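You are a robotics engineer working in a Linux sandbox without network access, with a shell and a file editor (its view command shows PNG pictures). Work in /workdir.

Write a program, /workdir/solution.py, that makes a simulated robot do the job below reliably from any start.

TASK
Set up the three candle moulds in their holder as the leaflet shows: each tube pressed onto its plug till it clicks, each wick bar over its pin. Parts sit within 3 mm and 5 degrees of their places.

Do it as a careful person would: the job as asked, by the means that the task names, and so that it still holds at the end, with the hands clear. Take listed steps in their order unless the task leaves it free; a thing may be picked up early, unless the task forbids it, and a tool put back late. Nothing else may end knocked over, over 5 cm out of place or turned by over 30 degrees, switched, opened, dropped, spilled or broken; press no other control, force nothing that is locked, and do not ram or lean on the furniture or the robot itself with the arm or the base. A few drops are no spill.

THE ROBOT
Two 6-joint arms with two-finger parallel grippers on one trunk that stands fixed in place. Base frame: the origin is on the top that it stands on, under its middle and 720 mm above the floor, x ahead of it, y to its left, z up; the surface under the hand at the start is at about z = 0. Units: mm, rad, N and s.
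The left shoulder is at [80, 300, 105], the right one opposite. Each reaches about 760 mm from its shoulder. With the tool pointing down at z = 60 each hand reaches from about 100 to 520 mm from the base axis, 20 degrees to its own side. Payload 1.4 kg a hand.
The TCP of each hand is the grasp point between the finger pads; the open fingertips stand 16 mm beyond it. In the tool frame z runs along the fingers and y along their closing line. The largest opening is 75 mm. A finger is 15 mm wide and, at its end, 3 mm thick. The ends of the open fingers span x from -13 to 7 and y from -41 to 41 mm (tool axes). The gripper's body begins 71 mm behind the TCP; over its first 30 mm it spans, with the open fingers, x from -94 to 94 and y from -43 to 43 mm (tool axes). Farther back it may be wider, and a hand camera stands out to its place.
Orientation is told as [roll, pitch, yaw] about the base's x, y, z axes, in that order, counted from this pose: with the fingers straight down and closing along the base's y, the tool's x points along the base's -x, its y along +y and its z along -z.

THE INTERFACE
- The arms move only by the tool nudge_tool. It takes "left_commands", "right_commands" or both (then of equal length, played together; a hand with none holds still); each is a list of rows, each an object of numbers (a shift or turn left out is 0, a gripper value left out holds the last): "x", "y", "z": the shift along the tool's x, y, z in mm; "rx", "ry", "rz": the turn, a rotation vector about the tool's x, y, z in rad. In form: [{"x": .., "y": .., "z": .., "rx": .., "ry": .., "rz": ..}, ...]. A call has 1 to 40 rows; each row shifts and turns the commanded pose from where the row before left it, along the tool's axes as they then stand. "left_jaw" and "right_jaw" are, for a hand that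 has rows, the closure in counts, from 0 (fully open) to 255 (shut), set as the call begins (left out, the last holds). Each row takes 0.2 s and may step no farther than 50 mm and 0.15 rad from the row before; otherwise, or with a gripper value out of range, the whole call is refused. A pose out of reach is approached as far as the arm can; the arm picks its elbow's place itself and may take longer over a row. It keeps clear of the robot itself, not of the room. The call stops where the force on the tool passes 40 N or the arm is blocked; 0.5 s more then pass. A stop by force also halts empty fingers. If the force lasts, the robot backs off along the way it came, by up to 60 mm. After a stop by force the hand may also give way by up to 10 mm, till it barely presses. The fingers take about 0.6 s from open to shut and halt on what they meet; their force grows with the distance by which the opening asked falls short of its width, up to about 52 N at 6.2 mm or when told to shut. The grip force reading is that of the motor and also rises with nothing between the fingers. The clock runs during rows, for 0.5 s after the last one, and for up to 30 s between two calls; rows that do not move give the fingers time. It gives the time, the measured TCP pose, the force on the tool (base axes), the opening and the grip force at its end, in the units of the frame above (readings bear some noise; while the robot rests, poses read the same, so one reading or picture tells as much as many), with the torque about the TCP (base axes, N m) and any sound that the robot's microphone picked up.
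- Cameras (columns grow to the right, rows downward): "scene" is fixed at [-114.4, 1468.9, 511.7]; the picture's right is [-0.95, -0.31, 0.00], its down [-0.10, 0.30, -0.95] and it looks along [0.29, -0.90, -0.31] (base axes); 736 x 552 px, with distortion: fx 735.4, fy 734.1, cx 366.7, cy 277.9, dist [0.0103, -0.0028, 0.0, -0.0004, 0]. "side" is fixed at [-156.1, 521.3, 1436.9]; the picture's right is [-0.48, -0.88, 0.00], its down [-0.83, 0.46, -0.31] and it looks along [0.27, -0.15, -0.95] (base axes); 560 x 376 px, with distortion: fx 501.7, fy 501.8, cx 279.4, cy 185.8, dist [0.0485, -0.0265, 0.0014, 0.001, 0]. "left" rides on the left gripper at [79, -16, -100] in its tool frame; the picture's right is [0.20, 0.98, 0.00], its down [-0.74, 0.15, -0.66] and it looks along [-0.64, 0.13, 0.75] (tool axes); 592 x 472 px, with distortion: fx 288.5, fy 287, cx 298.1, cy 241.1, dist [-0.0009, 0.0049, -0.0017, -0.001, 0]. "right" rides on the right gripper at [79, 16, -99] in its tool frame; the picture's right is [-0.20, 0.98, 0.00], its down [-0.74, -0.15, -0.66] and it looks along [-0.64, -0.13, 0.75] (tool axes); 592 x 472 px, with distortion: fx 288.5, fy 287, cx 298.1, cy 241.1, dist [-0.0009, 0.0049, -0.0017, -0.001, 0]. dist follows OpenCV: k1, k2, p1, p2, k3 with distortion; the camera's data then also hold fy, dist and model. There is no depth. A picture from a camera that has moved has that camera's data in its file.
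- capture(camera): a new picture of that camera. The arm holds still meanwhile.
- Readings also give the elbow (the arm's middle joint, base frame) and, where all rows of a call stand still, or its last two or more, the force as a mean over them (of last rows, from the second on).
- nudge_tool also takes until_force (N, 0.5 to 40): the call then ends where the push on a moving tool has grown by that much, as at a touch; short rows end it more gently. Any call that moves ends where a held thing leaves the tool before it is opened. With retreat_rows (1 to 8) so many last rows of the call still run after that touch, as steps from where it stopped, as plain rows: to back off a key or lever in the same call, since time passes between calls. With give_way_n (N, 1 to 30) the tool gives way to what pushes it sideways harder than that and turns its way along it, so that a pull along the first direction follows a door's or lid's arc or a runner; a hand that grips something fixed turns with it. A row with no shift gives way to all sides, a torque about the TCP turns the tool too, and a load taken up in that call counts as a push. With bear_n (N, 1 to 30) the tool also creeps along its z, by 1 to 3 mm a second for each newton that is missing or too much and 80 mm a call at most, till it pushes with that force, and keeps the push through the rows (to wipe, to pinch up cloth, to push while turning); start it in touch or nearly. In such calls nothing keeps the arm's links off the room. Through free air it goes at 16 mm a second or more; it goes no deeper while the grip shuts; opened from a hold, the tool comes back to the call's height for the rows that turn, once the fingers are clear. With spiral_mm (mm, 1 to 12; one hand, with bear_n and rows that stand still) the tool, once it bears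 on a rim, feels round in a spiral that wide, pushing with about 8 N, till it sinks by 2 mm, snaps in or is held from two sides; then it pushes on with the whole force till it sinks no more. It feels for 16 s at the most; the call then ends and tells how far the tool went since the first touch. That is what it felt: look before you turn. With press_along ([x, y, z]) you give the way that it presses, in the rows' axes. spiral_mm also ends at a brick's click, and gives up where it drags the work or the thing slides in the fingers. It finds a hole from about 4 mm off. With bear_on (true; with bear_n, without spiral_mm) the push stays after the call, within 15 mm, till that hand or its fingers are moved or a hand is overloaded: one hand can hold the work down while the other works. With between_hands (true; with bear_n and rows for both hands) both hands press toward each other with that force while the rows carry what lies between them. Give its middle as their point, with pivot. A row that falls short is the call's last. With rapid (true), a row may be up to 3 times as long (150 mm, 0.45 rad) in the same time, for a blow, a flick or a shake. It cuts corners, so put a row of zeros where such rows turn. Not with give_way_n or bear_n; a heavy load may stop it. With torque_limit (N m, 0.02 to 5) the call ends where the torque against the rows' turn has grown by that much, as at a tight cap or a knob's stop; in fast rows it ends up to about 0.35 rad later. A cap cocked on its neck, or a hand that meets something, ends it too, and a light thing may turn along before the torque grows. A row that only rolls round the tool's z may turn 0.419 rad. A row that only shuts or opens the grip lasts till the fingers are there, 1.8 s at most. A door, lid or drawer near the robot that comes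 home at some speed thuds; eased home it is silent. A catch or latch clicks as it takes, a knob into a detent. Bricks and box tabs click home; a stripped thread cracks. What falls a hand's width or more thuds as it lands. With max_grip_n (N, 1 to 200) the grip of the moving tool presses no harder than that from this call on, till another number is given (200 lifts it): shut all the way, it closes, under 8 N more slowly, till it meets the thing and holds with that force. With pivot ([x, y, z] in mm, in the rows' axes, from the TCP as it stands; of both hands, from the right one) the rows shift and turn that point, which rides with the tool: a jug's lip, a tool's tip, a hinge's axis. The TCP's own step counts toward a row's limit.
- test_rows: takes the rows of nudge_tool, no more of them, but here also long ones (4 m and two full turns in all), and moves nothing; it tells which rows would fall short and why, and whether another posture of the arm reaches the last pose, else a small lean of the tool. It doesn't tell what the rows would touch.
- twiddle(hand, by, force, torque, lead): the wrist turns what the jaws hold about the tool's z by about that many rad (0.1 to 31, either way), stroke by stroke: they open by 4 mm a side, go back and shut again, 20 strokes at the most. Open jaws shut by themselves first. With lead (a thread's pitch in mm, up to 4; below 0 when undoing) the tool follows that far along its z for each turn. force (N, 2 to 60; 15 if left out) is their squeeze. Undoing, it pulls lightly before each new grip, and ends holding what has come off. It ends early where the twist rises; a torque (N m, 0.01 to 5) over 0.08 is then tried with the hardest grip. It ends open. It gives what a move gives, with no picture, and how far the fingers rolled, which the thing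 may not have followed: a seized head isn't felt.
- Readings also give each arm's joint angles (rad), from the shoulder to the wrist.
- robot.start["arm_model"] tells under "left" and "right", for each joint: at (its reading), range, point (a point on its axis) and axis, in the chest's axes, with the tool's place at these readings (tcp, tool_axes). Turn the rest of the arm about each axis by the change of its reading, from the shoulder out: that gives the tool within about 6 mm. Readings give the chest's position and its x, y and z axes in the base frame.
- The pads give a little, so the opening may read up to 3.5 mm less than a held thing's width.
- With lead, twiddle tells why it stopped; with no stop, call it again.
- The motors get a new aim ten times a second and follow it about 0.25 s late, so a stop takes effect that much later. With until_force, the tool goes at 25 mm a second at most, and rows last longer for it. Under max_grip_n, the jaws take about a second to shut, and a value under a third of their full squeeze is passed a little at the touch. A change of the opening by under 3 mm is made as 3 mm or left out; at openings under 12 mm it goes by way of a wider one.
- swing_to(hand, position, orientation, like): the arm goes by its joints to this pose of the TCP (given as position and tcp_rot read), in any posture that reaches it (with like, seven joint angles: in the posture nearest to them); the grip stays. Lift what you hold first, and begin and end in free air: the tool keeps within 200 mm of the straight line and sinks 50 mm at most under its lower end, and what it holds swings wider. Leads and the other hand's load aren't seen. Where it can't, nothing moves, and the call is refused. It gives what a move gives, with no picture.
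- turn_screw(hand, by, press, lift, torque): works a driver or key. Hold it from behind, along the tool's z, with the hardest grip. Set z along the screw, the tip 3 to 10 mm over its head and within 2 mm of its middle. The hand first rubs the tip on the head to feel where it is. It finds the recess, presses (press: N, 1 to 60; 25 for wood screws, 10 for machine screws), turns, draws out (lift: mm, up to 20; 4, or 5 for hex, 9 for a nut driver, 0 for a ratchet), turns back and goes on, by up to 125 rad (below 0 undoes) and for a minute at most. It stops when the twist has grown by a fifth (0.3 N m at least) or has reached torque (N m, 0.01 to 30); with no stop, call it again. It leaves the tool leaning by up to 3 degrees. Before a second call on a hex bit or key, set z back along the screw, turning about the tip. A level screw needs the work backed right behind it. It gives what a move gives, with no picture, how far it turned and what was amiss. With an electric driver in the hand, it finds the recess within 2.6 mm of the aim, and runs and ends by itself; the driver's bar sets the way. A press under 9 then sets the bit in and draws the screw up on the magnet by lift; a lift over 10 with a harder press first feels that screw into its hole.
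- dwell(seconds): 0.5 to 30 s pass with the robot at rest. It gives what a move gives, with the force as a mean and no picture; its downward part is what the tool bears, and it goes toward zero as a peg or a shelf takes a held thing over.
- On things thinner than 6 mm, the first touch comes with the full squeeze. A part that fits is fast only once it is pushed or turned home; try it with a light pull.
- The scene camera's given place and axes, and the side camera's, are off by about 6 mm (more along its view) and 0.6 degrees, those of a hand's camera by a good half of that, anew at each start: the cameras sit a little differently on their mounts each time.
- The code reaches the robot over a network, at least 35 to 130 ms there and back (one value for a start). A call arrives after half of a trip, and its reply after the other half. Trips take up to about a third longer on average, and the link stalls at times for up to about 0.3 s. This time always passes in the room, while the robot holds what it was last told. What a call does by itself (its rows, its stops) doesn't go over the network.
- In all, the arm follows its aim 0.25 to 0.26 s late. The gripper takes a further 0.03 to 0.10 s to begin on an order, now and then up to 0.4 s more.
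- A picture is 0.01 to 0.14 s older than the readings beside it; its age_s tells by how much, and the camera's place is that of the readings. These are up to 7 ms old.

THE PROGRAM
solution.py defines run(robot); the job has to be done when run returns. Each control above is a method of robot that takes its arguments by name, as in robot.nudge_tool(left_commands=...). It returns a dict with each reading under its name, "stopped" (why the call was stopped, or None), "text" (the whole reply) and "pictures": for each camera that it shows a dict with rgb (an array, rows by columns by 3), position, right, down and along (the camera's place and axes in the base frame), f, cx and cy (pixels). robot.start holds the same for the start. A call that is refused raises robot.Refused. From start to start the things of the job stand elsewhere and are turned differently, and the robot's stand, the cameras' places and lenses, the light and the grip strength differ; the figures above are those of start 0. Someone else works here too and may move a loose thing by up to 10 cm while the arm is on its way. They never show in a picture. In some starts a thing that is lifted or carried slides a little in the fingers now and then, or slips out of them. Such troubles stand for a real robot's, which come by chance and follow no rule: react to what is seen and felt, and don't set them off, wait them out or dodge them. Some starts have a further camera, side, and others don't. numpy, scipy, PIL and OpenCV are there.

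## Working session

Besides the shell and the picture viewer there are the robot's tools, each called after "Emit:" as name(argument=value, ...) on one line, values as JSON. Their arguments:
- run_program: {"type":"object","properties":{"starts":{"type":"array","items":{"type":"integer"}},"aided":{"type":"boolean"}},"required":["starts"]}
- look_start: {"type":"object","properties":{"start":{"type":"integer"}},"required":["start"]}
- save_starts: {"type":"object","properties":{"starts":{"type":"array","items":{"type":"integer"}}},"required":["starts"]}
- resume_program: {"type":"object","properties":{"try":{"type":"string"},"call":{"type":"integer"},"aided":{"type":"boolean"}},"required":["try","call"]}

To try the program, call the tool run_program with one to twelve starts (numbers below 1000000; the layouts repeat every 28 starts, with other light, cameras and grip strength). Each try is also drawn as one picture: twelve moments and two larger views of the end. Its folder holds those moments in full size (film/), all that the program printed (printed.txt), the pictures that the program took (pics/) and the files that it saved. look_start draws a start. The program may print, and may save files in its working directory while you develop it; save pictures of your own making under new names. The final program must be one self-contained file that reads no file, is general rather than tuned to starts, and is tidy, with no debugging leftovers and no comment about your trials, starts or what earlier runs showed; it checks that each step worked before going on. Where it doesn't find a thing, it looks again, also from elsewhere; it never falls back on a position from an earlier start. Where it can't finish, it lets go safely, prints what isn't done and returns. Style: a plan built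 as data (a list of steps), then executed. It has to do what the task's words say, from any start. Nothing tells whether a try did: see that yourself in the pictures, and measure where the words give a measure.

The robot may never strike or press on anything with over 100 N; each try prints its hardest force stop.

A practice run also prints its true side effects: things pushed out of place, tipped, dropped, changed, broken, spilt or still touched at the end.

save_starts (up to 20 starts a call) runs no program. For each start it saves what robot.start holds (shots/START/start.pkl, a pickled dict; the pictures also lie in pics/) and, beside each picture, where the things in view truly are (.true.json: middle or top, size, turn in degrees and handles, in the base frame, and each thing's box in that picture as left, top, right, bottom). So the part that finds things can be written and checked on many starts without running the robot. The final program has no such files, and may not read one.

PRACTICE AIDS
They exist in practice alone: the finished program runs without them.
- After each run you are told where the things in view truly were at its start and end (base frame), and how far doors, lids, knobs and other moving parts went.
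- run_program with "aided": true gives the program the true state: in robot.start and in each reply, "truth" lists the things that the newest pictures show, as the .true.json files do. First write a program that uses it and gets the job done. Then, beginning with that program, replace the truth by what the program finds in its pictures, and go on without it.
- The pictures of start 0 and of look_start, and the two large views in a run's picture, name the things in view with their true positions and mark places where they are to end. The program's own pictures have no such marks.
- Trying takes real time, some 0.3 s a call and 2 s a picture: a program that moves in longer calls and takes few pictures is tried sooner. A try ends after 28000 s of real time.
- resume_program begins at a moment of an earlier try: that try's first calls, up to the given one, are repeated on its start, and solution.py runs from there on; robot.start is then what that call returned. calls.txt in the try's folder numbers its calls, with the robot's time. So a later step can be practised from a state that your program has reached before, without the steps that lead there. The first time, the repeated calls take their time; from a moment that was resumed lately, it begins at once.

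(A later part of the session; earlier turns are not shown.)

```bash
cd /workdir && cat src/a_*.py src/b_*.py src/c_*.py
```

```text
"""Sets up three candle moulds: plugs into the holder, tubes onto the plugs, bars over the pins.

Lengths are in mm and angles in rad.  A pose is a 4 x 4 matrix; most functions also take stacks of them.
"""
import contextlib
import copy
import functools
import itertools
import re
from collections import namedtuple

import cv2
import numpy as np
from scipy.sparse.csgraph import dijkstra
from scipy.spatial.transform import Rotation

DEG = np.pi / 180
X, Y, Z = range(3)


class Trouble(Exception):
    """A step did not work out, but may do so when it is tried afresh."""


class NoWay(Trouble):
    """An arm cannot get to a posture; it has not moved."""


# ---------------------------------------------------------------- geometry

def shift(x=0., y=0., z=0.):
    offset = np.stack(np.broadcast_arrays(x, y, z), -1)
    pose = np.tile(np.eye(4), offset.shape[:-1] + (1, 1))
    pose[..., :3, 3] = offset
    return pose


def turn(axis, angle):
    pose = np.tile(np.eye(4), np.shape(angle) + (1, 1))
    i, j = (axis + 1) % 3, (axis + 2) % 3
    pose[..., i, i] = pose[..., j, j] = np.cos(angle)
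    pose[..., j, i] = np.sin(angle)
    pose[..., i, j] = -np.sin(angle)
    return pose


def twist(motion):
    """The pose that a shift and a rotation vector stand for."""
    pose = shift(*np.moveaxis(np.asarray(motion, float)[..., :3], -1, 0))
    pose[..., :3, :3] = Rotation.from_rotvec(np.asarray(motion, float)[..., 3:]).as_matrix()
    return pose


def untwist(pose):
    return np.concatenate([pose[..., :3, 3], Rotation.from_matrix(pose[..., :3, :3]).as_rotvec()], -1)


inverse = np.linalg.inv


def apply(pose, points):
    return points @ np.swapaxes(pose[..., :3, :3], -1, -2) + pose[..., None, :3, 3]


def length(vector):
    return np.linalg.norm(vector, axis=-1)


def unit(vector):
    return vector / np.maximum(length(vector), 1e-9)[..., None]


def apart(a, b):
    """Distance between the origins of two poses."""
    return length(a[..., :3, 3] - b[..., :3, 3])


def between(a, b, shares):
    """Poses on the straight way from a to b."""
    return a @ twist(np.outer(shares, untwist(inverse(a) @ b)))


def least_squares(residual, start, spread, softness, rounds=4):
    """Robust Gauss-Newton with a zero-mean prior.  Gives the solution and the information in the data."""
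    x = np.array(start, float)
    for _ in range(rounds):
        r = residual(x)
        slope = np.array([(residual(x + step) - r) / 1e-4 for step in 1e-4 * np.eye(len(x))]).T
        weight = 1 / (1 + (r / softness) ** 2)
        information = slope.T @ (slope * weight[:, None])
        x -= np.linalg.solve(information + np.diag(spread ** -2.), slope.T @ (weight * r) + x / spread ** 2)
    return x, information


class Solid(namedtuple('Solid', 'pose half')):
    """A box (three half sizes) or a cylinder about z (radius and half height)."""

    def at(self, pose):
        return Solid(pose @ self.pose, self.half)

    def distance(self, points):
        x, y, z = np.moveaxis(np.abs((points - self.pose[:3, 3]) @ self.pose[:3, :3]), -1, 0)
        reach = (x, y, z) if len(self.half) == 3 else (np.sqrt(x * x + y * y), z)
        over = [r - h for r, h in zip(reach, self.half)]
        return np.sqrt(sum(np.maximum(o, 0) ** 2 for o in over)) + np.minimum(np.maximum.reduce(over), 0)

    def corners(self):
        """Points whose convex hull is the solid."""
        if len(self.half) == 3:
            return apply(self.pose, np.array(list(itertools.product((-1, 1), repeat=3))) * self.half)
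        radius, height = self.half
        return apply(self.pose, np.vstack([ring(radius, z, 24)[:, 0] for z in (-height, height)]))


def box(low, high):
    return Solid(shift(*np.add(low, high) / 2), np.subtract(high, low) / 2)


def cylinder(radius, bottom, top):
    return Solid(shift(z=(bottom + top) / 2), (radius, (top - bottom) / 2))


def segment(a, b, count):
    """Samples of a straight edge: for each a point and, a short way along the edge, a second one."""
    a, b = np.array(a, float), np.array(b, float)
    points = a + (np.arange(count)[:, None] + .5) / count * (b - a)
    return np.stack([points, points + .2 * unit(b - a)], 1)


def ring(radius, z, count):
    """Samples of a circular edge about the z axis, in the form that segment gives."""
    angle = np.arange(count)[:, None] * 2 * np.pi / count + np.array([0, .01])
    return np.stack([radius * np.cos(angle), radius * np.sin(angle), 0 * angle + z], -1)


def beads(a, b, radius, count):
    """A row of spheres (x, y, z, radius)."""
    return np.c_[np.linspace(a, b, count), np.full(count, radius)]


def hoop(radius, z, thickness):
    """Spheres on a circle about the z axis."""
    return np.c_[ring(radius, z, 12)[:, 0], np.full(12, thickness)]


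def narrow(room, frames, spheres, solids):
    """Lowers room to the gaps between spheres that ride on these frames and solids, each with an allowance."""
    middle = spheres[:, :3].mean(0)
    reach = np.max(length(spheres[:, :3] - middle) + spheres[:, 3])
    centres, hubs = apply(frames, spheres[:, :3]), apply(frames, middle[None])[:, 0]
    for solid, allowance in solids:
        near = solid.distance(hubs) - reach - allowance < room
        if near.any():
            room[near] = np.minimum(room[near], (solid.distance(centres[near]) - spheres[:, 3]).min(1) - allowance)


# ---------------------------------------------------------------- the robot's build

SIDES = {'left': 1, 'right': -1}
ARM_BASE = np.array([60., 300., 105.])
SHOULDER, UPPER_ARM, FOREARM, WRIST = 20., 264.05, np.array([245., 0., 60.]), 74.
TOOL = np.array([44., 0., 166.3])
DOWN = turn(Y, np.pi)
JOINT_LOW = np.array([-2.583, -1.535, .035, -1.535, .2, -2.059])
JOINT_HIGH = np.array([3.019, 2.059, 3.054, 1.535, 2.94, 2.059])
STIFFNESS = np.array([80., 80., 80., 10., 10., 10.])  # N m per rad
FRICTION = np.array([.25, .65, .55, .55, .4, .5]) * DEG  # by how much a joint trails its aim
MASSES = [(1, (0, 0, 132), 1.4), (2, (130, 0, 50), 1.), (4, (0, 0, 0), .5), (5, (-40, 0, -105), .9)]  # link, place, kg
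WIDEST = 75.


def links(side, q):
    """The frames of the six links; the last one is the tool's."""
    q = np.moveaxis(q, -1, 0)
    steps = [shift(*ARM_BASE * (1, side, 1)) @ turn(Z, -side * q[0]),
             shift(SHOULDER) @ turn(Y, q[1]),
             shift(z=UPPER_ARM) @ turn(Y, q[2] - np.pi / 2),
             shift(*FOREARM) @ turn(Y, q[3] - np.pi / 2),
             shift(z=-WRIST) @ turn(X, side * (q[4] - np.pi / 2)),
             turn(Z, side * q[5]) @ DOWN @ shift(*TOOL)]
    return list(itertools.accumulate(steps, np.matmul))


def joints_for(side, tool):
    """Joint angles for tool poses; NaN where they are out of reach."""
    x, y, z = np.moveaxis(tool[..., :3, 3] - tool[..., :3, :3] @ TOOL - ARM_BASE * (1, side, 1), -1, 0)
    heading = np.arctan2(y, x)
    local = turn(Z, -heading) @ tool @ DOWN
    pitch = np.arctan2(local[..., 0, 2], local[..., 2, 2])
    lean = np.arcsin(np.clip(-local[..., 1, 2], -1, 1))
    roll = np.arctan2(local[..., 1, 0], local[..., 1, 1])
    out, up = np.hypot(x, y) - SHOULDER + WRIST * np.sin(pitch), z + WRIST * np.cos(pitch)
    fore = length(FOREARM)
    cosine = (out ** 2 + up ** 2 - UPPER_ARM ** 2 - fore ** 2) / (2 * UPPER_ARM * fore)
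    bend = np.arccos(np.where(np.abs(cosine) < 1, cosine, np.nan))
    shoulder = np.arctan2(out, up) - np.arctan2(fore * np.sin(bend), UPPER_ARM + fore * np.cos(bend))
    elbow = bend + np.arctan2(FOREARM[Z], FOREARM[X])
    return np.stack([-side * heading, shoulder, elbow, pitch + np.pi - shoulder - elbow,
                     np.pi / 2 + side * lean, side * roll], -1)


def joint_axes(side, frames):
    """A point on each joint's axis, and the axis."""
    points = np.stack([frame[..., :3, 3] for frame in frames[:5] + frames[4:5]], -2)
    columns = [(Z, -side), (Y, 1), (Y, 1), (Y, 1), (X, side), (Z, -side)]
    return points, np.stack([sign * frame[..., :3, axis] for frame, (axis, sign) in zip(frames, columns)], -2)


def joint_torques(side, frames, point, force):
    """Torques (N m) about the joints from a force (N) at a point."""
    origins, axes = joint_axes(side, frames)
    return np.sum(np.cross(point[..., None, :] - origins, force) * axes, -1) / 1000


def weight_torques(side, q):
    frames = links(side, q)
    return sum(joint_torques(side, frames, (frames[link] @ shift(*place))[..., :3, 3], (0, 0, -9.81 * mass))
               * (np.arange(6) <= link) for link, place, mass in MASSES)


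def finger_spheres(opening):
    """Small spheres that cover both fingers; rows give depth, back edge and thickness."""
    rows = [(14.5, -5, 3), (8, -12, 4), (0, -19, 5.5), (-9, -28, 7), (-19, -37, 11), (-31, -49, 16), (-44, -62, 22), (-57, -82, 25)]
    one = np.vstack([beads((6.5 - t / 2, opening / 2 + t / 2, z), (back + t / 2, opening / 2 + t / 2, z), t / 2,
                           int((6.5 - back) / (t + 3)) + 2) for z, back, t in rows])
    return np.vstack([one, one * (1, -1, 1, 1)])


def hand_spheres(side):
    """The gripper's body, its motor and the camera on its stalk, in the tool's frame."""
    return np.vstack([beads((-76, y, -84), (-11, y, -84), 22, 3) for y in (-26, 0, 26)]
                     + [beads((-44, 0, -120), (-44, 0, -165), 35, 3), beads((-5, 0, -116), (62, -14 * side, -118), 11, 5),
                        [(86, -17 * side, -108, 19)]])


LINK_SPHERES = {1: beads((0, 0, 0), (0, 0, UPPER_ARM), 42, 7),
                2: np.vstack([[(18, 0, 38, 44)], beads((55, 0, 60), (245, 0, 60), 38, 6)]),
                3: beads((0, 0, -45), (66, 0, -70), 37, 3)}
LINK_BOXES = [(1, box((-38, -42, -35), (38, 42, UPPER_ARM + 40))), (2, box((-30, -40, 20), (280, 40, 98))),
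              (3, box((-35, -36, -110), (102, 36, 0))), (5, box((-98, -64, -200), (10, 64, 16))),
              (5, box((0, -34, -130), (104, 34, -90)))]
MAST = [cylinder(57, 0, 44), cylinder(42, 44, 130), cylinder(27, 0, 900).at(shift(z=110) @ turn(Y, -.273))]


def arm_foot(side):
    place = shift(ARM_BASE[X], side * ARM_BASE[Y])
    return [cylinder(48, 0, 125).at(place), box((-38, -102, 0), (38, 102, 10)).at(place)]


def gripper_hulls(opening):
    """Convex shapes, in the tool's frame, that cover what the gripper hides from its own camera."""
    cuts = [[(x, opening / 2 + y, z) for x in (6.3, back) for y in (0, thickness)]
            for z, back, thickness in [(16, -7, 3), (-10, -29, 7.4), (-54, -72, 26), (-69, -90, 26)]]
    fingers = [np.array(a + b) * (1, sign, 1) for a, b in zip(cuts, cuts[1:]) for sign in (-1, 1)]
    return fingers + [box((-94, -46, -112), (9, 46, -60)).corners()]


def camera_mount(side):
    """Where the hand's camera is meant to sit in the tool's frame."""
    right, along = np.array([.2032 * side, .9791, 0]), np.array([-.6429, .1335 * side, .7542])
    mount = shift(79., -16.4 * side, -99.3)
    mount[:3, :3] = Rotation.from_matrix(np.transpose([right, np.cross(along, right), along])).as_matrix()
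    return mount


def finger_outline(opening):
    """Samples of the edges that the fingers show to the hand's camera, in the tool's frame."""
    outer = [(5.8, 3.3, 13), (5.8, 5.6, 0), (5.8, 7.4, -10), (5.8, 10.6, -18), (5.8, 17.8, -35), (5.8, 24.8, -52)]
    inner = [(-8.8, .2, 13), (-14.4, .2, 7), (-24.7, .6, -5), (-38.4, 1.5, -20), (-51.8, 2.4, -35)]
    tip = [(4.2, .7, 18.6), (4.2, 1.8, 18.6)]
    one = np.vstack([segment(a, b, 6) for line in (outer, inner, tip) for a, b in zip(line, line[1:])])
    one += (0, opening / 2, 0)
    return np.vstack([one, one * (1, -1, 1)])


# ---------------------------------------------------------------- the things on the table

Mould = namedtuple('Mould', 'name bar_name pocket_x plug_radius tube_length')
MOULDS = [Mould('stout', 'long', -90., 30., 70.), Mould('middle', 'middle', 0., 25., 100.),
          Mould('slim', 'short', 85., 20., 130.)]
HOLDER_TOP, POCKET_FLOOR, TUBE_WALL = 22., 14., 2.
FLANGE, SPIGOT, PIN_RADIUS, PIN_OVER_TUBE = 13., 23., 1.5, 24.
BAR_WIDTH, BAR_HEIGHT, BAR_FOOT = 14., 17., 7.
TABLE, RED, WOOD, GREY, GLINT = range(5)  # the colours that are told apart; GLINT is a thin bright line
Holds = namedtuple('Holds', 'poses widths costs seat_costs')


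def box_edges(low, high, counts):
    """Samples of a box's edges; counts gives their number along x, y and z."""
    corners = np.array(list(itertools.product(*zip(low, high))), float)
    return np.vstack([segment(a, b, counts[np.argmax(a != b)])
                      for a, b in itertools.combinations(corners, 2) if np.sum(a != b) == 1])


def flanks(radius, bottom, top, eye, count):
    """Samples of the two lines where the side of a cylinder turns away from the eye."""
    half = np.arccos(min(1, radius / np.hypot(eye[X], eye[Y])))
    angles = np.arctan2(eye[Y], eye[X]) + np.array([-half, half])
    return np.vstack([segment((x, y, bottom), (x, y, top), count)
                      for x, y in zip(radius * np.cos(angles), radius * np.sin(angles))])


class Thing:
    """Its shape is given in its own frame: solids that fill it, and the edges that an eye may see."""
    pose = None

    def solids_at(self, pose=None):
        return [solid.at(self.pose if pose is None else pose) for solid in self.solids]

    def hull(self):
        """Points whose convex hull is the patch of its colour."""
        return np.vstack([solid.corners() for solid in self.solids if min(solid.half) > PIN_RADIUS])

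    def shows_heading(self, pose):
        """Whether a turn about the vertical is to be told from its edges."""
        return False

    def shows_rim_only(self, pose):
        return False


class Holder(Thing):
    """The origin lies under the middle pocket, and x points to the slim one."""
    name, colour, seat, is_seated = 'holder', WOOD, np.eye(4), True
    low, high = (-140, -45, 0), (130, 45, HOLDER_TOP)
    solids = [box(low, high)]

    def edges(self, eye):
        rims = [ring(mould.plug_radius + 1, HOLDER_TOP, 40) + (mould.pocket_x, 0, 0) for mould in MOULDS]
        return np.vstack([box_edges(self.low, self.high, (44, 18, 4))] + rims)


class Leaflet(Thing):
    """A board that leans back on a foot; it faces along its -y."""
    name, colour = 'leaflet', GREY
    slope = np.arctan2(265, 136)
    solids = [box((-210, 0, -25), (210, 298, 0)).at(shift(y=-96) @ turn(X, slope)), box((-210, -20, 0), (210, 97, 130))]


class Stack(Thing):
    """Things in their seats, taken as one.  Its frame is the holder's."""

    def __init__(self, *things):
        self.things, self.name = things, things[-1].name
        self.solids = [solid for thing in things for solid in thing.solids_at(thing.seat)]

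    def edges(self, eye):
        return np.vstack([apply(thing.seat, thing.edges(apply(inverse(thing.seat), eye[None])[0])) for thing in self.things])


def only(allowed, cost):
    return np.where(allowed, cost, np.inf)


def joined(*holds):
    return Holds(*map(np.concatenate, zip(*holds)))


class Part(Thing):
    """A loose part.  While it is held, grip is its pose in the tool's frame.

    rests are the ways in which it may lie on the table, and turns the motions that leave it looking the same.
    holds are poses of the tool in its frame; each has a cost, and a further one for putting the part in its seat.
    askew are errors of its pose that the closing fingers put right, each with a cost.
    seat is its place in the holder's frame, on the stack called base.  It comes down there from the height lift,
    its tip meets the base at the height entry unless it is lined up, and it is let go at the height release.
    push is the force that it may need to go home, and ledge tells that it may hang on a step on its way down.
    leeway is how far it may then seem to be off: sideways, in height, in tilt and in heading.
    """
    grip, is_round, is_seated, is_upset = None, True, False, False
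    tip, release, back_off, askew, push, ledge = np.eye(4), 0., 55., [(np.eye(4), 0.)], 0., False

    def __init__(self, mould):
        self.mould, self.tube_radius = mould, mould.plug_radius - 2

    def holds_across(self, width, heights, tilts, ahead, frame=np.eye(4), cost=0.):
        """The fingers close on the frame's z axis, this far beyond the TCP, and lean away from the camera by the tilt."""
        height, tilt = np.array(list(itertools.product(heights, tilts))).T
        poses = frame @ shift(z=height) @ turn(Y, -tilt * DEG) @ DOWN @ shift(z=-ahead)
        room = np.full(len(poses), 50.)
        for side in SIDES.values():
            narrow(room, poses, hand_spheres(side), [(solid, 0) for solid in self.solids])
        costs, seat_costs = self.judge(height, tilt)
        return Holds(*(column[room > 3] for column in (poses, np.full(len(poses), width), costs + cost, seat_costs + cost)))

    def widest_in_seat(self, width):
        """How far jaws that close on this width may open while it is in its seat."""
        return WIDEST

    def resting(self, rotation):
        """Its pose on the table when it is turned so."""
        return shift(z=-min(solid.corners()[:, Z].min() for solid in self.solids_at(rotation))) @ rotation

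    def upset(self):
        """From now on it may also lie as it would after a fall."""
        if not self.is_upset:
            rests, holds = self.fallen()
            self.rests, self.holds, self.is_upset = self.rests + rests, joined(self.holds, *holds), True

    def fallen(self):
        return [], []

    def sits_well(self, offset):
        return all(np.abs([length(offset[:2]), offset[2], length(offset[3:5]), offset[5]]) < self.leeway)

    def spheres(self, pose):
        return np.c_[apply(pose, self.beads[:, :3]), self.beads[:, 3]]

    def shows_heading(self, pose):
        return not self.is_round or abs(pose[Z, Z]) < .9

    def rested(self, pose):
        """The nearest pose in which it rests on the table."""
        rests = (np.array(self.rests)[:, None] @ self.turns).reshape(-1, 4, 4)
        rest = rests[np.argmax(rests[:, Z, :3] @ pose[Z, :3])]
        (a, b), (c, d) = (pose @ inverse(rest))[:2, :2]
        return shift(*pose[:2, 3]) @ turn(Z, np.arctan2(c - b, a + d)) @ rest


class Plug(Part):
    """The origin is the middle of its underside, and z runs up the pin."""
    colour, lift, entry, back_off, ledge = RED, 35., HOLDER_TOP - POCKET_FLOOR, 45., True
    turns, leeway = turn(Z, np.arange(0, 360, 15) * DEG), (2.5, 2.2, 3 * DEG, np.inf)

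    def __init__(self, mould, holder):
        super().__init__(mould)
        self.name, self.seat, self.base = f'{mould.name} plug', shift(mould.pocket_x, 0, POCKET_FLOOR), Stack(holder)
        self.height = FLANGE + mould.tube_length + PIN_OVER_TUBE
        radius = mould.plug_radius
        self.solids = [cylinder(radius, 0, FLANGE), cylinder(radius - 4.5, FLANGE, 20), cylinder(radius - 6, 20, SPIGOT),
                       cylinder(PIN_RADIUS, SPIGOT, self.height)]
        self.beads = np.vstack([hoop(radius - 8, 10, 11), beads((0, 0, 20), (0, 0, self.height), 4, 20)])
        self.rests = [np.eye(4)]
        self.holds = self.holds_across(2 * PIN_RADIUS, self.height - np.array([15, 35, 55]), range(-50, 81, 10), 0)

    def fallen(self):
        lying = self.resting(turn(Y, np.pi / 2 + np.arctan2(self.mould.plug_radius - 1, self.height - FLANGE)))
        return [lying, turn(Z, np.pi) @ lying], [self.holds_across(2 * PIN_RADIUS, [46], range(-90, 91, 10), 8, cost=3)]

    def judge(self, height, tilt):
        return height / 40, only((tilt > -35) & (tilt < 55), np.abs(tilt - 12) / 12)

    def edges(self, eye):
        radius = self.mould.plug_radius
        return np.vstack([ring(radius, 1, 48), ring(radius, FLANGE, 48), ring(radius - 4.5, 20, 48),
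                          flanks(radius, 2, FLANGE - 1, eye, 5), flanks(PIN_RADIUS, 30, self.height - 5, eye, 22)])


class Tube(Part):
    """The origin is its middle, and z is its axis."""
    colour, entry, push, presses, has_clicked = GREY, SPIGOT - FLANGE, 28., 0, False
    turns, leeway = np.vstack([Plug.turns, Plug.turns @ DOWN]), (3, 2.5, 3 * DEG, np.inf)

    def __init__(self, plug):
        super().__init__(plug.mould)
        self.name, self.half = f'{self.mould.name} tube', self.mould.tube_length / 2
        self.seat, self.base = plug.seat @ shift(z=FLANGE + self.half), Stack(*plug.base.things, plug)
        self.lift, self.tip = 2 * self.half + PIN_OVER_TUBE + 15, shift(z=-self.half)
        self.solids = [cylinder(self.tube_radius, -self.half, self.half)]
        self.beads = np.vstack([hoop(self.tube_radius - 6, z, 8) for z in np.linspace(5 - self.half, self.half - 5, 9)])
        self.rests = [self.resting(np.eye(4)), self.resting(turn(Y, np.pi / 2))]
        self.holds = joined(self.holds_across(2 * self.tube_radius, np.arange(self.half - 20, -4, -10.), range(-90, 91, 8), 4),
                            self.holds_across(2 * self.tube_radius, [0, self.half - 20], range(-90, 91, 15), 12, cost=12))

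    def judge(self, height, tilt):
        return np.abs(height) / 40, only((tilt > 0) & (tilt < 65), np.abs(tilt - 14) / 6 + np.maximum(0, tilt - 40))

    def shows_rim_only(self, pose):
        """Standing, its side mirrors the table."""
        return not self.shows_heading(pose)

    def edges(self, eye):
        return np.vstack([ring(self.tube_radius - wall, z, 48) for z in (-self.half, self.half) for wall in (0, TUBE_WALL)]
                         + [flanks(self.tube_radius, 2 - self.half, self.half - 2, eye, 30)])


class Bar(Part):
    """The origin lies under the hole, level with the soles of its feet, and x runs along it."""
    colour, is_round, lift, entry, release, back_off = WOOD, False, PIN_OVER_TUBE + 14, PIN_OVER_TUBE, 3., 32.
    turns, tip, leeway = turn(Z, np.array([0, np.pi])), shift(z=BAR_FOOT), (3, 2.5, 4 * DEG, 3 * DEG)
    askew = [(shift(z=12) @ turn(Z, yaw * DEG) @ turn(X, roll * DEG) @ shift(z=-12), 9. * (abs(yaw) + abs(roll)) / 20)
             for yaw in (0, -24, 24) for roll in (0, -18, 18)]

    def __init__(self, plug, tube):
        super().__init__(plug.mould)
        self.name, self.span = f'{self.mould.bar_name} bar', 2 * self.mould.plug_radius + 14
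        self.seat, self.base = tube.seat @ shift(z=tube.half - BAR_FOOT), Stack(plug, tube)
        x, y = self.span / 2, BAR_WIDTH / 2
        self.solids = [box((-x, -y, BAR_FOOT), (x, y, BAR_HEIGHT)),
                       box((-x, -y, 0), (8 - x, y, BAR_FOOT)), box((x - 8, -y, 0), (x, y, BAR_FOOT))]
        self.beads = beads((6 - x, 0, 9), (x - 6, 0, 9), 11, 8)
        self.rests = [np.eye(4)]
        profile = [(x, BAR_HEIGHT), (x, 0), (x - 6.5, 0), (x - 8, 4), (x - 8, BAR_FOOT)]
        profile += [(-along, up) for along, up in profile[::-1]]
        lines = [((a[0], side, a[1]), (b[0], side, b[1])) for side in (-y, y) for a, b in zip(profile, np.roll(profile, 1, 0))]
        lines += [((a[0], -y, a[1]), (a[0], y, a[1])) for a in profile]
        self.samples = np.vstack([segment(a, b, int(length(np.subtract(a, b)) ** .5 * 2)) for a, b in lines]
                                 + [ring(2.3, z, 12) for z in (BAR_FOOT, BAR_HEIGHT)])
        self.fits_lengthwise, tilts = self.span < WIDEST - 8, range(-50, 66, 5)
        self.holds = self.holds_across(BAR_WIDTH, [15], tilts, 10)
        if self.fits_lengthwise:
            self.holds = joined(self.holds, self.holds_across(self.span, [12], tilts, 10, turn(Z, np.pi / 2)))

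    def fallen(self):
        """It is turned upright about its length if the fingers span that, and else by standing it on one end."""
        tilts, middle = range(-165, 181, 15), shift(z=BAR_HEIGHT / 2 + 1)
        if self.fits_lengthwise:
            holds = [self.holds_across(self.span, [0], tilts, 11, middle @ turn(Z, np.pi / 2), 3)]
        else:
            holds = [self.holds_across(BAR_WIDTH, [0], tilts, 11, middle, 3),
                     self.holds_across(BAR_HEIGHT - BAR_FOOT, [0], tilts, 12, shift(z=12) @ turn(X, np.pi / 2), 3)]
        holds += [self.holds_across(BAR_WIDTH, [15], range(-50, 66, 10), 10, shift(end * (self.span / 2 - 11)), 4) for end in (-1, 1)]
        rotations = [turn(axis, angle * DEG) for axis, angle in ((X, 90), (X, -90), (Y, 90), (Y, -90), (X, 180))]
        return [self.resting(rotation) for rotation in rotations], holds

    def widest_in_seat(self, width):
        """Fingertips beside the bar may dip into the tube, and have to stay clear of its wall."""
        return WIDEST if width > self.span - 5 else 2 * (self.tube_radius - TUBE_WALL) - 12

    def judge(self, height, tilt):
        return np.minimum(np.abs(tilt - 10) / 15, 4), only(np.abs(tilt) < 66, 0)

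    def edges(self, eye):
        return self.samples
```

```bash
cd /workdir && cat src/d_*.py
```

```text
# ---------------------------------------------------------------- seeing

ACROSS = np.array([[0, 1], [-1, 0]])
CONTRASTS = np.array([[1, 1, 1], [6, -6, 0], [0, 4.5, -4.5]]).T / 3  # brightness and two differences of colour
MAP_STEP = 4.
MAP_X, MAP_Y = np.arange(-400, 1000, MAP_STEP), np.arange(-1000, 1000, MAP_STEP)
MAP = np.stack(np.meshgrid(MAP_X, MAP_Y), -1)


class Fit(namedtuple('Fit', 'pose support count merit information')):
    """support is the share of a thing's edges that the picture shows; merit also weighs their number and the odds of the pose."""

    @property
    def is_good(self):
        return self.support > .52 and self.merit > 2


def ramp(value, low, high):
    return np.clip((value - low) / (high - low), 0, 1)


def surprise(deviations):
    """What it costs a fit to lie so many standard deviations off; even far ones do occur."""
    return 1.6 * np.log1p(np.sum(deviations ** 2, -1) / 6)


def camera_pose(picture):
    pose = shift(*picture['position'])
    pose[:3, :3] = Rotation.from_matrix(np.transpose([picture[k] for k in ('right', 'down', 'along')])).as_matrix()
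    return pose


def sample(image, pixels, outside=cv2.BORDER_CONSTANT):
    return cv2.remap(image, pixels.astype(np.float32), None, cv2.INTER_LINEAR, borderMode=outside)


class Shot:
    """A picture with its camera's pose.  In free, the pixels that show the robot are cleared."""
    arm = None

    def __init__(self, picture, pose):
        self.rgb, self.pose = picture['rgb'], pose
        self.focal = np.array([picture['f'], picture.get('fy', picture['f'])])
        self.centre = np.array([picture['cx'], picture['cy']])
        self.distortion = np.array(picture.get('dist', [0.] * 5))
        self.free = np.ones(self.rgb.shape[:2], np.uint8)
        self.free[:3] = 0
        self.colours = self.tell_colours()

    def place(self):
        """Sets a hand camera's pose and the gripper's shadow in its picture from the arm's calibration."""
        self.pose = self.arm.camera(self.read)
        self.tool = self.pose @ inverse(self.arm.mount)
        self.free = self.unobstructed
        self.free = self.without([apply(self.tool, hull) for hull in gripper_hulls(self.opening)], 3)

    def project(self, points):
        """Pixels of points in the base frame; those behind the camera land far outside the picture."""
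        local = (points - self.pose[:3, 3]) @ self.pose[:3, :3]
        x, y = np.moveaxis(np.clip(local[..., :2] / np.maximum(local[..., 2:], 1e-3), -100, 100), -1, 0)
        k1, k2, p1, p2, k3 = self.distortion
        r = np.minimum(x * x + y * y, 2)
        gain = 1 + r * (k1 + r * (k2 + r * k3))
        u, v = np.clip(x, -1.5, 1.5), np.clip(y, -1.5, 1.5)
        return np.stack([x * gain + 2 * p1 * u * v + p2 * (r + 2 * u * u),
                         y * gain + 2 * p2 * u * v + p1 * (r + 2 * v * v)], -1) * self.focal + self.centre

    def ray(self, pixel):
        return self.pose[:3, :3] @ np.append((pixel - self.centre) / self.focal, 1)

    def pixel_size(self, points):
        return length(points - self.pose[:3, 3]) / self.focal[0]

    def shows(self, points):
        return sample(self.free, self.project(points)[None])[0] > 0

    def tell_colours(self):
        """How well each pixel matches each colour (0 to 255), judged against the table's green."""
        red, green, blue = cv2.split(np.log(cv2.GaussianBlur(self.rgb.astype(np.float32), (0, 0), 1.) + 8))
        tints = np.dstack([red - green, blue - green, green])
        seen = sample(tints, self.project(np.dstack([MAP, 0 * MAP[..., 0]])[::2, ::2])).reshape(-1, 3)
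        seen = np.vstack([seen[(seen[:, 0] < -.03) & (seen[:, 1] < -.1) & (seen[:, 1] > -.42)], [(-.16, -.25, 4.8)] * 30])
        u, v, light = np.moveaxis(tints - np.median(seen, 0).astype(np.float32), -1, 0)
        is_red = ramp(u + .5 * v, .55, .8)
        warm = ramp(u - .6 * v, .22, .34) * ramp(u, .13, .25)
        off_table = ramp(u + .4 * v, .08, .17)
        pale = np.log(cv2.GaussianBlur(self.rgb[..., ::2].mean(2, dtype=np.float32), (0, 0), .6) + 12)
        ridge = cv2.morphologyEx(pale, cv2.MORPH_TOPHAT, cv2.getStructuringElement(cv2.MORPH_ELLIPSE, (9, 9)))
        shares = [(1 - off_table) * (1 - warm) * ramp(v, -.3, -.2), is_red, warm * (1 - is_red),
                  off_table * (1 - warm) * ramp(light, -.75, -.45), ramp(cv2.dilate(ridge, np.ones((3, 3))), .1, .3)]
        return [(255 * share).astype(np.uint8) for share in shares]

    def outline(self, points):
        return cv2.convexHull(self.project(points).astype(np.float32))[:, 0]

    def without(self, hulls, margin):
        """A copy of free in which these convex shapes are cleared as well, with a margin in pixels."""
        free = self.free.copy()
        for points in hulls:
            depth = (points - self.pose[:3, 3]) @ self.pose[:3, Z] - 12
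            ahead = depth > 0
            if ahead.any():
                share = depth[ahead, None] / (depth[ahead, None] - depth[~ahead])
                cuts = points[ahead, None] + share[..., None] * (points[~ahead] - points[ahead, None])
                polygon = np.round(self.outline(np.vstack([points[ahead], cuts.reshape(-1, 3)]))).astype(np.int32)
                cv2.fillConvexPoly(free, polygon, 0)
                cv2.polylines(free, [polygon], True, 0, 2 * margin + 1)
        return free

    def lay_out(self, samples):
        """For edge samples: their pixels, their directions, and weights that let each stretch of a line count once."""
        pixels = self.project(samples)
        along, pixels = unit(pixels[:, 1] - pixels[:, 0]), pixels[:, 0]
        ahead, aside = (np.sum((pixels[:, None] - pixels) * way, -1) for way in (along, along @ ACROSS))
        return pixels, along, 1 / np.sum(np.exp(-(aside / 1.5) ** 2 - (ahead / 22) ** 2) * (along @ along.T) ** 8, 0)

    def find_edges(self, samples, reach):
        """Looks across each edge sample for a step in colour.  Gives which have one, its pixel and the normal."""
        pixels = self.project(samples)
        along = unit(pixels[:, 1] - pixels[:, 0])
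        normal, pixels = along @ ACROSS, pixels[:, 0]
        offsets = np.arange(-reach - 1.5, reach + 1.6, .5)
        lines = pixels[:, None] + offsets[:, None] * normal[:, None]
        image = self.rgb.astype(np.float32)
        profile = sum(sample(image, lines + k * along[:, None], cv2.BORDER_REPLICATE) for k in (-1.6, -.5, .5, 1.6)) / 4
        profile = profile @ CONTRASTS / (profile.mean((1, 2)) + 12)[:, None, None]
        profile = (profile[:, :-2] + 2 * profile[:, 1:-1] + profile[:, 2:]) / 4
        step, offsets = length(profile[:, 3:] - profile[:, :-3]), offsets[3:-4] + .25
        before, at, after = step[:, :-2], step[:, 1:-1], step[:, 2:]
        peaks = at * (at >= before) * (at > after)
        best = np.arange(len(at)), np.argmax(np.minimum(peaks, .3) * np.exp(-.5 * (offsets / reach) ** 2), 1)
        offset = offsets[best[1]] + .25 * np.clip((before - after)[best] / np.minimum((before + after - 2 * at)[best], -1e-6), -1, 1)
        found = peaks[best] > .07
        return found, (pixels + offset[:, None] * normal)[found], normal[found]

    def edge_maps(self):
        """For each of eight directions, the thin lines where the colour steps across it."""
        image = np.log(cv2.GaussianBlur(self.rgb.astype(np.float32), (0, 0), .9) + 16) @ CONTRASTS.astype(np.float32)
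        x, y = (cv2.Sobel(image, -1, *order, scale=1 / 8) for order in ((1, 0), (0, 1)))
        cosine, sine = np.sum(x * x - y * y, 2), np.sum(2 * x * y, 2)
        angle, step = np.arctan2(sine, cosine) / 2, np.hypot(sine, cosine) ** .5
        pixels, normal = np.indices(step.shape)[::-1].transpose(1, 2, 0), np.dstack([np.cos(angle), np.sin(angle)])
        lines = ramp(step, .025, .08) * (step >= sample(step, pixels + normal)) * (step >= sample(step, pixels - normal))
        return [lines * ramp(np.abs(np.cos(angle - k * np.pi / 8)), .45, .2) for k in range(8)]

    def visible_edges(self, thing, pose, others):
        """The samples of a thing's edges, in its own frame, that nothing hides."""
        eye = self.pose[:3, 3]
        samples = thing.edges(apply(inverse(pose), eye[None])[0])
        points = apply(pose, samples[:, 0])
        clear = self.shows(points)
        if self.arm:
            size = self.rgb.shape[1::-1]
            clear |= (apply(inverse(self.tool), points)[:, X] > 9) & (length(points - self.tool[:3, 3]) < 70) & np.all(
                np.abs(self.project(points) - np.divide(size, 2)) < np.divide(size, 2) - 4, 1)
        travel = np.r_[.4, 1, 2, 3.5, 5.5, np.arange(8, 230, 6.)]
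        sight = points[:, None] + travel[:, None] * unit(eye - points)[:, None]
        within = travel < length(eye - points)[:, None]
        for solids, margin in ((thing.solids_at(pose), -.04), (others, np.where(travel < 12, -.04, 1.5))):
            for solid in solids:
                clear &= ~np.any((solid.distance(sight) < margin) & within, 1)
        return samples[clear]

    def fit(self, thing, pose, spread, others=(), frame=None, reaches=(5, 3, 2, 2), motion=np.zeros(6)):
        """Moves a thing onto its edges in the picture, beginning with this motion.

        It is likely to leave the given pose by about spread, along and about the axes of frame.
        """
        frame = shift(*pose[:3, 3]) if frame is None else frame
        inner = inverse(frame) @ pose
        for reach in reaches:
            samples = self.visible_edges(thing, frame @ twist(motion) @ inner, others)
            if len(samples) < 12:
                return Fit(pose, 0, 0, -np.inf, None)
            found, pixels, normal = self.find_edges(apply(frame @ twist(motion) @ inner, samples), reach)
            points = apply(inner, samples[found, 0])

            def residual(x):
                return np.sum((self.project(apply(frame @ twist(x), points)) - pixels) * normal, 1) / .6

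            motion, information = least_squares(residual, motion, spread * max(1, length(motion / spread) / 2.5), reach / 2.5)
        pose, hits = frame @ twist(motion) @ inner, np.abs(residual(motion)) < 1.5
        weights = self.lay_out(apply(pose, samples))[2]
        support = weights[found][hits].sum() / weights.sum()
        return Fit(pose, support, hits.sum(), weights.sum() * (support - .4) - surprise(motion / spread), information)

    def guesses(self, thing, pose, spread, others, frame):
        """A few motions that bring a thing near edges in the picture: a swarm of them is bred on ever sharper maps."""
        samples, random = apply(pose, self.visible_edges(thing, pose, others)), np.random.default_rng(0)
        _, along, weights = self.lay_out(samples)
        chosen = np.searchsorted(np.cumsum(weights), (np.arange(100) + .5) / 100 * weights.sum())
        points, along = apply(inverse(frame), samples[chosen, 0]), along[chosen]
        directions = np.round(np.arctan2(along[:, 1], along[:, 0]) * 8 / np.pi).astype(int) % 8
        ends = self.project(apply(frame @ twist(np.vstack([np.diag(spread), np.zeros(6)])), points))
        slope = np.sum((ends[:6] - ends[6]) * (along @ ACROSS), -1) / 10
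        swarm, maps = random.normal(size=(2400, 6)) * np.linspace(.5, 4, 2400)[:, None], self.edge_maps
        for blur in (5, 3, 2, 1.2, 1.2):
            pixels = self.project(apply(frame @ twist(swarm * spread), points))
            merit = -surprise(swarm)
            for k in set(directions):
                nearness = np.minimum(2.5 * blur * cv2.GaussianBlur(maps[k], (0, 0), blur), 1)
                merit += sample(nearness, pixels[:, directions == k]).sum(1) * weights.sum() / 100
            swarm, best = swarm[np.argsort(-merit)], []
            while len(best) < 30 and len(swarm):
                best.append(swarm[0])
                swarm = swarm[length((swarm - swarm[0]) @ slope) > blur]
            steps = np.linalg.cholesky(inverse(slope @ slope.T * 3 / blur ** 2 + np.eye(6)))
            swarm = np.vstack([best, np.repeat(best, 40, 0) + random.normal(size=(40 * len(best), 6)) @ steps.T])
        return best[:4] * spread

    def best_fit(self, thing, pose, spread, others, frame=None):
        """Fits from the given pose and, unless that fit is beyond doubt, from wherever else the thing may be."""
        frame = shift(*pose[:3, 3]) if frame is None else frame
        if frame[Z, Z] == 1 and not thing.shows_heading(pose):
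            spread = spread * [1, 1, 1, 1, 1, .02]
        fits = [self.fit(thing, pose, spread, others, frame)]
        if fits[0].information is not None and fits[0].support < .85:
            fits += [self.fit(thing, pose, spread, others, frame, (2, 2, 2), motion)
                     for motion in self.guesses(thing, pose, spread, others, frame)]
        return max(fits, key=lambda fit: fit.merit)

    def overlap(self, thing, poses, free, reach=0):
        """Slides each pose level by up to reach (mm) to where its silhouette best fills a patch of its colour.

        Gives the best overlap (0 to 1) and its pose.
        """
        if thing.shows_rim_only(poses[0]):
            return self.rim_overlap(thing, poses[0], free, reach)
        hull, best = thing.hull(), (0., poses[0])
        colour = self.colours[thing.colour] * free
        for pose in poses:
            points = apply(pose, hull)
            middle = points.mean(0)
            polygon, size = self.outline(points), self.pixel_size(middle)
            if np.ptp(polygon, axis=0).max() > 900:
                continue
            band, slack = int(np.clip(11 / size, 4, 14)), int(reach / size)
            corner = np.floor(polygon.min(0)).astype(int) - band
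            inside = np.zeros(np.ceil(polygon.max(0) - corner + band + 1).astype(int)[::-1], np.uint8)
            cv2.fillConvexPoly(inside, np.round(16 * (polygon - corner)).astype(np.int32), 1, shift=4)
            around = cv2.dilate(inside, np.ones((2 * band + 1,) * 2))
            move, extent = np.c_[np.eye(2), slack - corner], tuple(np.add(inside.shape[::-1], 2 * slack))
            patch, window = (cv2.warpAffine(image, move, extent) for image in (colour, free))
            hit, near, seen = (cv2.matchTemplate(a, b, cv2.TM_CCORR) for a, b in ((patch, inside), (patch, around), (window, inside)))
            score = hit / (255 * (.75 * seen + .25 * inside.sum()) + near - hit + 1)
            row, column = np.unravel_index(np.argmax(score), score.shape)
            if score[row, column] > best[0]:
                rays = [self.ray(self.project(middle) + offset) for offset in ((0, 0), (column - slack, row - slack))]
                old, new = (ray * (middle[Z] - self.pose[Z, 3]) / min(ray[Z], -.05) for ray in rays)
                best = float(score[row, column]), shift(*(new - old)[:2]) @ pose
        return best

    def locate(self, part, pose, free):
        """Slides and turns a part on the table, first widely and then finely, to where its colour is."""
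        for reach, headings in ((30 + np.ptp(part.hull(), axis=0).max() / 5, np.arange(0, 180, 12)), (14, np.arange(-8, 9, 4))):
            poses = np.repeat([pose], len(headings), 0)
            poses[:, :3, :3] = turn(Z, headings * DEG)[:, :3, :3] @ pose[:3, :3]
            overlap, pose = self.overlap(part, poses if part.shows_heading(pose) else [pose], free, reach)
        return overlap, pose

    def rim_overlap(self, tube, pose, free, reach):
        """Like overlap, for the glint on the rim of a standing tube."""
        rim, beside = rim_pattern(tube, 1.)
        steps = np.arange(-(len(rim) // 2) - int(reach), len(rim) // 2 + int(reach) + 1.)
        pixels = self.project(pose[:3, 3] + np.dstack(np.meshgrid(steps, steps, tube.half)))
        glint, window = (sample(image, pixels).astype(np.float32) for image in (self.colours[GLINT] * free, free))
        hit, near, seen = (cv2.matchTemplate(a, b, cv2.TM_CCORR) for a, b in ((glint, rim), (glint, beside), (window, rim)))
        score = (hit - .7 * near) / (255 * (.75 * seen + .25))
        row, column = np.unravel_index(np.argmax(score), score.shape)
        return float(score[row, column]), shift(column - int(reach), row - int(reach)) @ pose


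def rim_pattern(tube, step):
    """Weights for a tube's rim, and for the bands beside it, on a grid with this step."""
    steps = step * np.arange(-int((tube.tube_radius + 9) / step), int((tube.tube_radius + 9) / step) + 1)
    away = np.abs(np.hypot(steps, steps[:, None]) - tube.tube_radius + TUBE_WALL / 2)
    return [(band / band.sum()).astype(np.float32) for band in (ramp(away, step, 0), (away > 6) & (away < 9.5))]


def colour_map(shots, colour, height, frees=None):
    """From above: the share of the shots that show this colour at this height, and how well they see the place."""
    points = np.dstack([MAP, np.full(MAP.shape[:2], height)])
    votes = weights = np.zeros(MAP.shape[:2])
    for shot, free in zip(shots, frees or [shot.free for shot in shots]):
        pixels, size = shot.project(points), shot.pixel_size(points)
        weight = sample(free, pixels) * np.clip((shot.pose[Z, 3] - height) / (size * shot.focal[0]), 0, 1) / np.maximum(size, 1.2) ** 2
        votes, weights = votes + weight * sample(shot.colours[colour], pixels) / 255, weights + weight
    return (votes / (weights + .004)).astype(np.float32), weights


def best_place(shots, probes, headings):
    """Finds a big thing.  Each probe gives a colour, a height, a weight and a rectangle in the thing's frame."""
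    maps = {key: colour_map(shots, *key)[0] for key in {probe[:2] for probe in probes}}
    cells, best = np.stack(np.meshgrid(*[np.arange(-70, 71) * MAP_STEP] * 2), -1), (-np.inf, None)
    for heading in headings:
        local, kernels = cells @ turn(Z, heading)[:2, :2], dict.fromkeys(maps, 0)
        for colour, height, weight, low, high in probes:
            inside = np.all((local >= low) & (local <= high), -1)
            kernels[colour, height] += weight * inside / inside.sum()
        score = sum(cv2.filter2D(maps[key], -1, kernels[key], borderType=cv2.BORDER_CONSTANT) for key in maps)
        cell = np.unravel_index(np.argmax(score), score.shape)
        if score[cell] > best[0]:
            best = score[cell], shift(*MAP[cell]) @ turn(Z, heading)
    return best


HOLDER_PROBES = [(WOOD, 18, 2.2, (-135, -45), (135, 45)), (WOOD, 18, -2.6, (-175, -85), (175, 85)),
                 (TABLE, 18, .5, (-135, 60), (135, 100)), (TABLE, 18, .5, (-135, -100), (135, -60))]
LEAFLET_PROBES = [(TABLE, 0, .3, (-210, -130), (210, -106))] + [
    probe for z in (25, 135, 240) for y in [-96 + z / np.tan(Leaflet.slope)]
    for probe in ((GREY, z, .25, (-205, y - 4), (205, y + 4)),
                  (GREY, z, -.06, (-260, y - 4), (-220, y + 4)), (GREY, z, -.06, (220, y - 4), (260, y + 4)))]
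```

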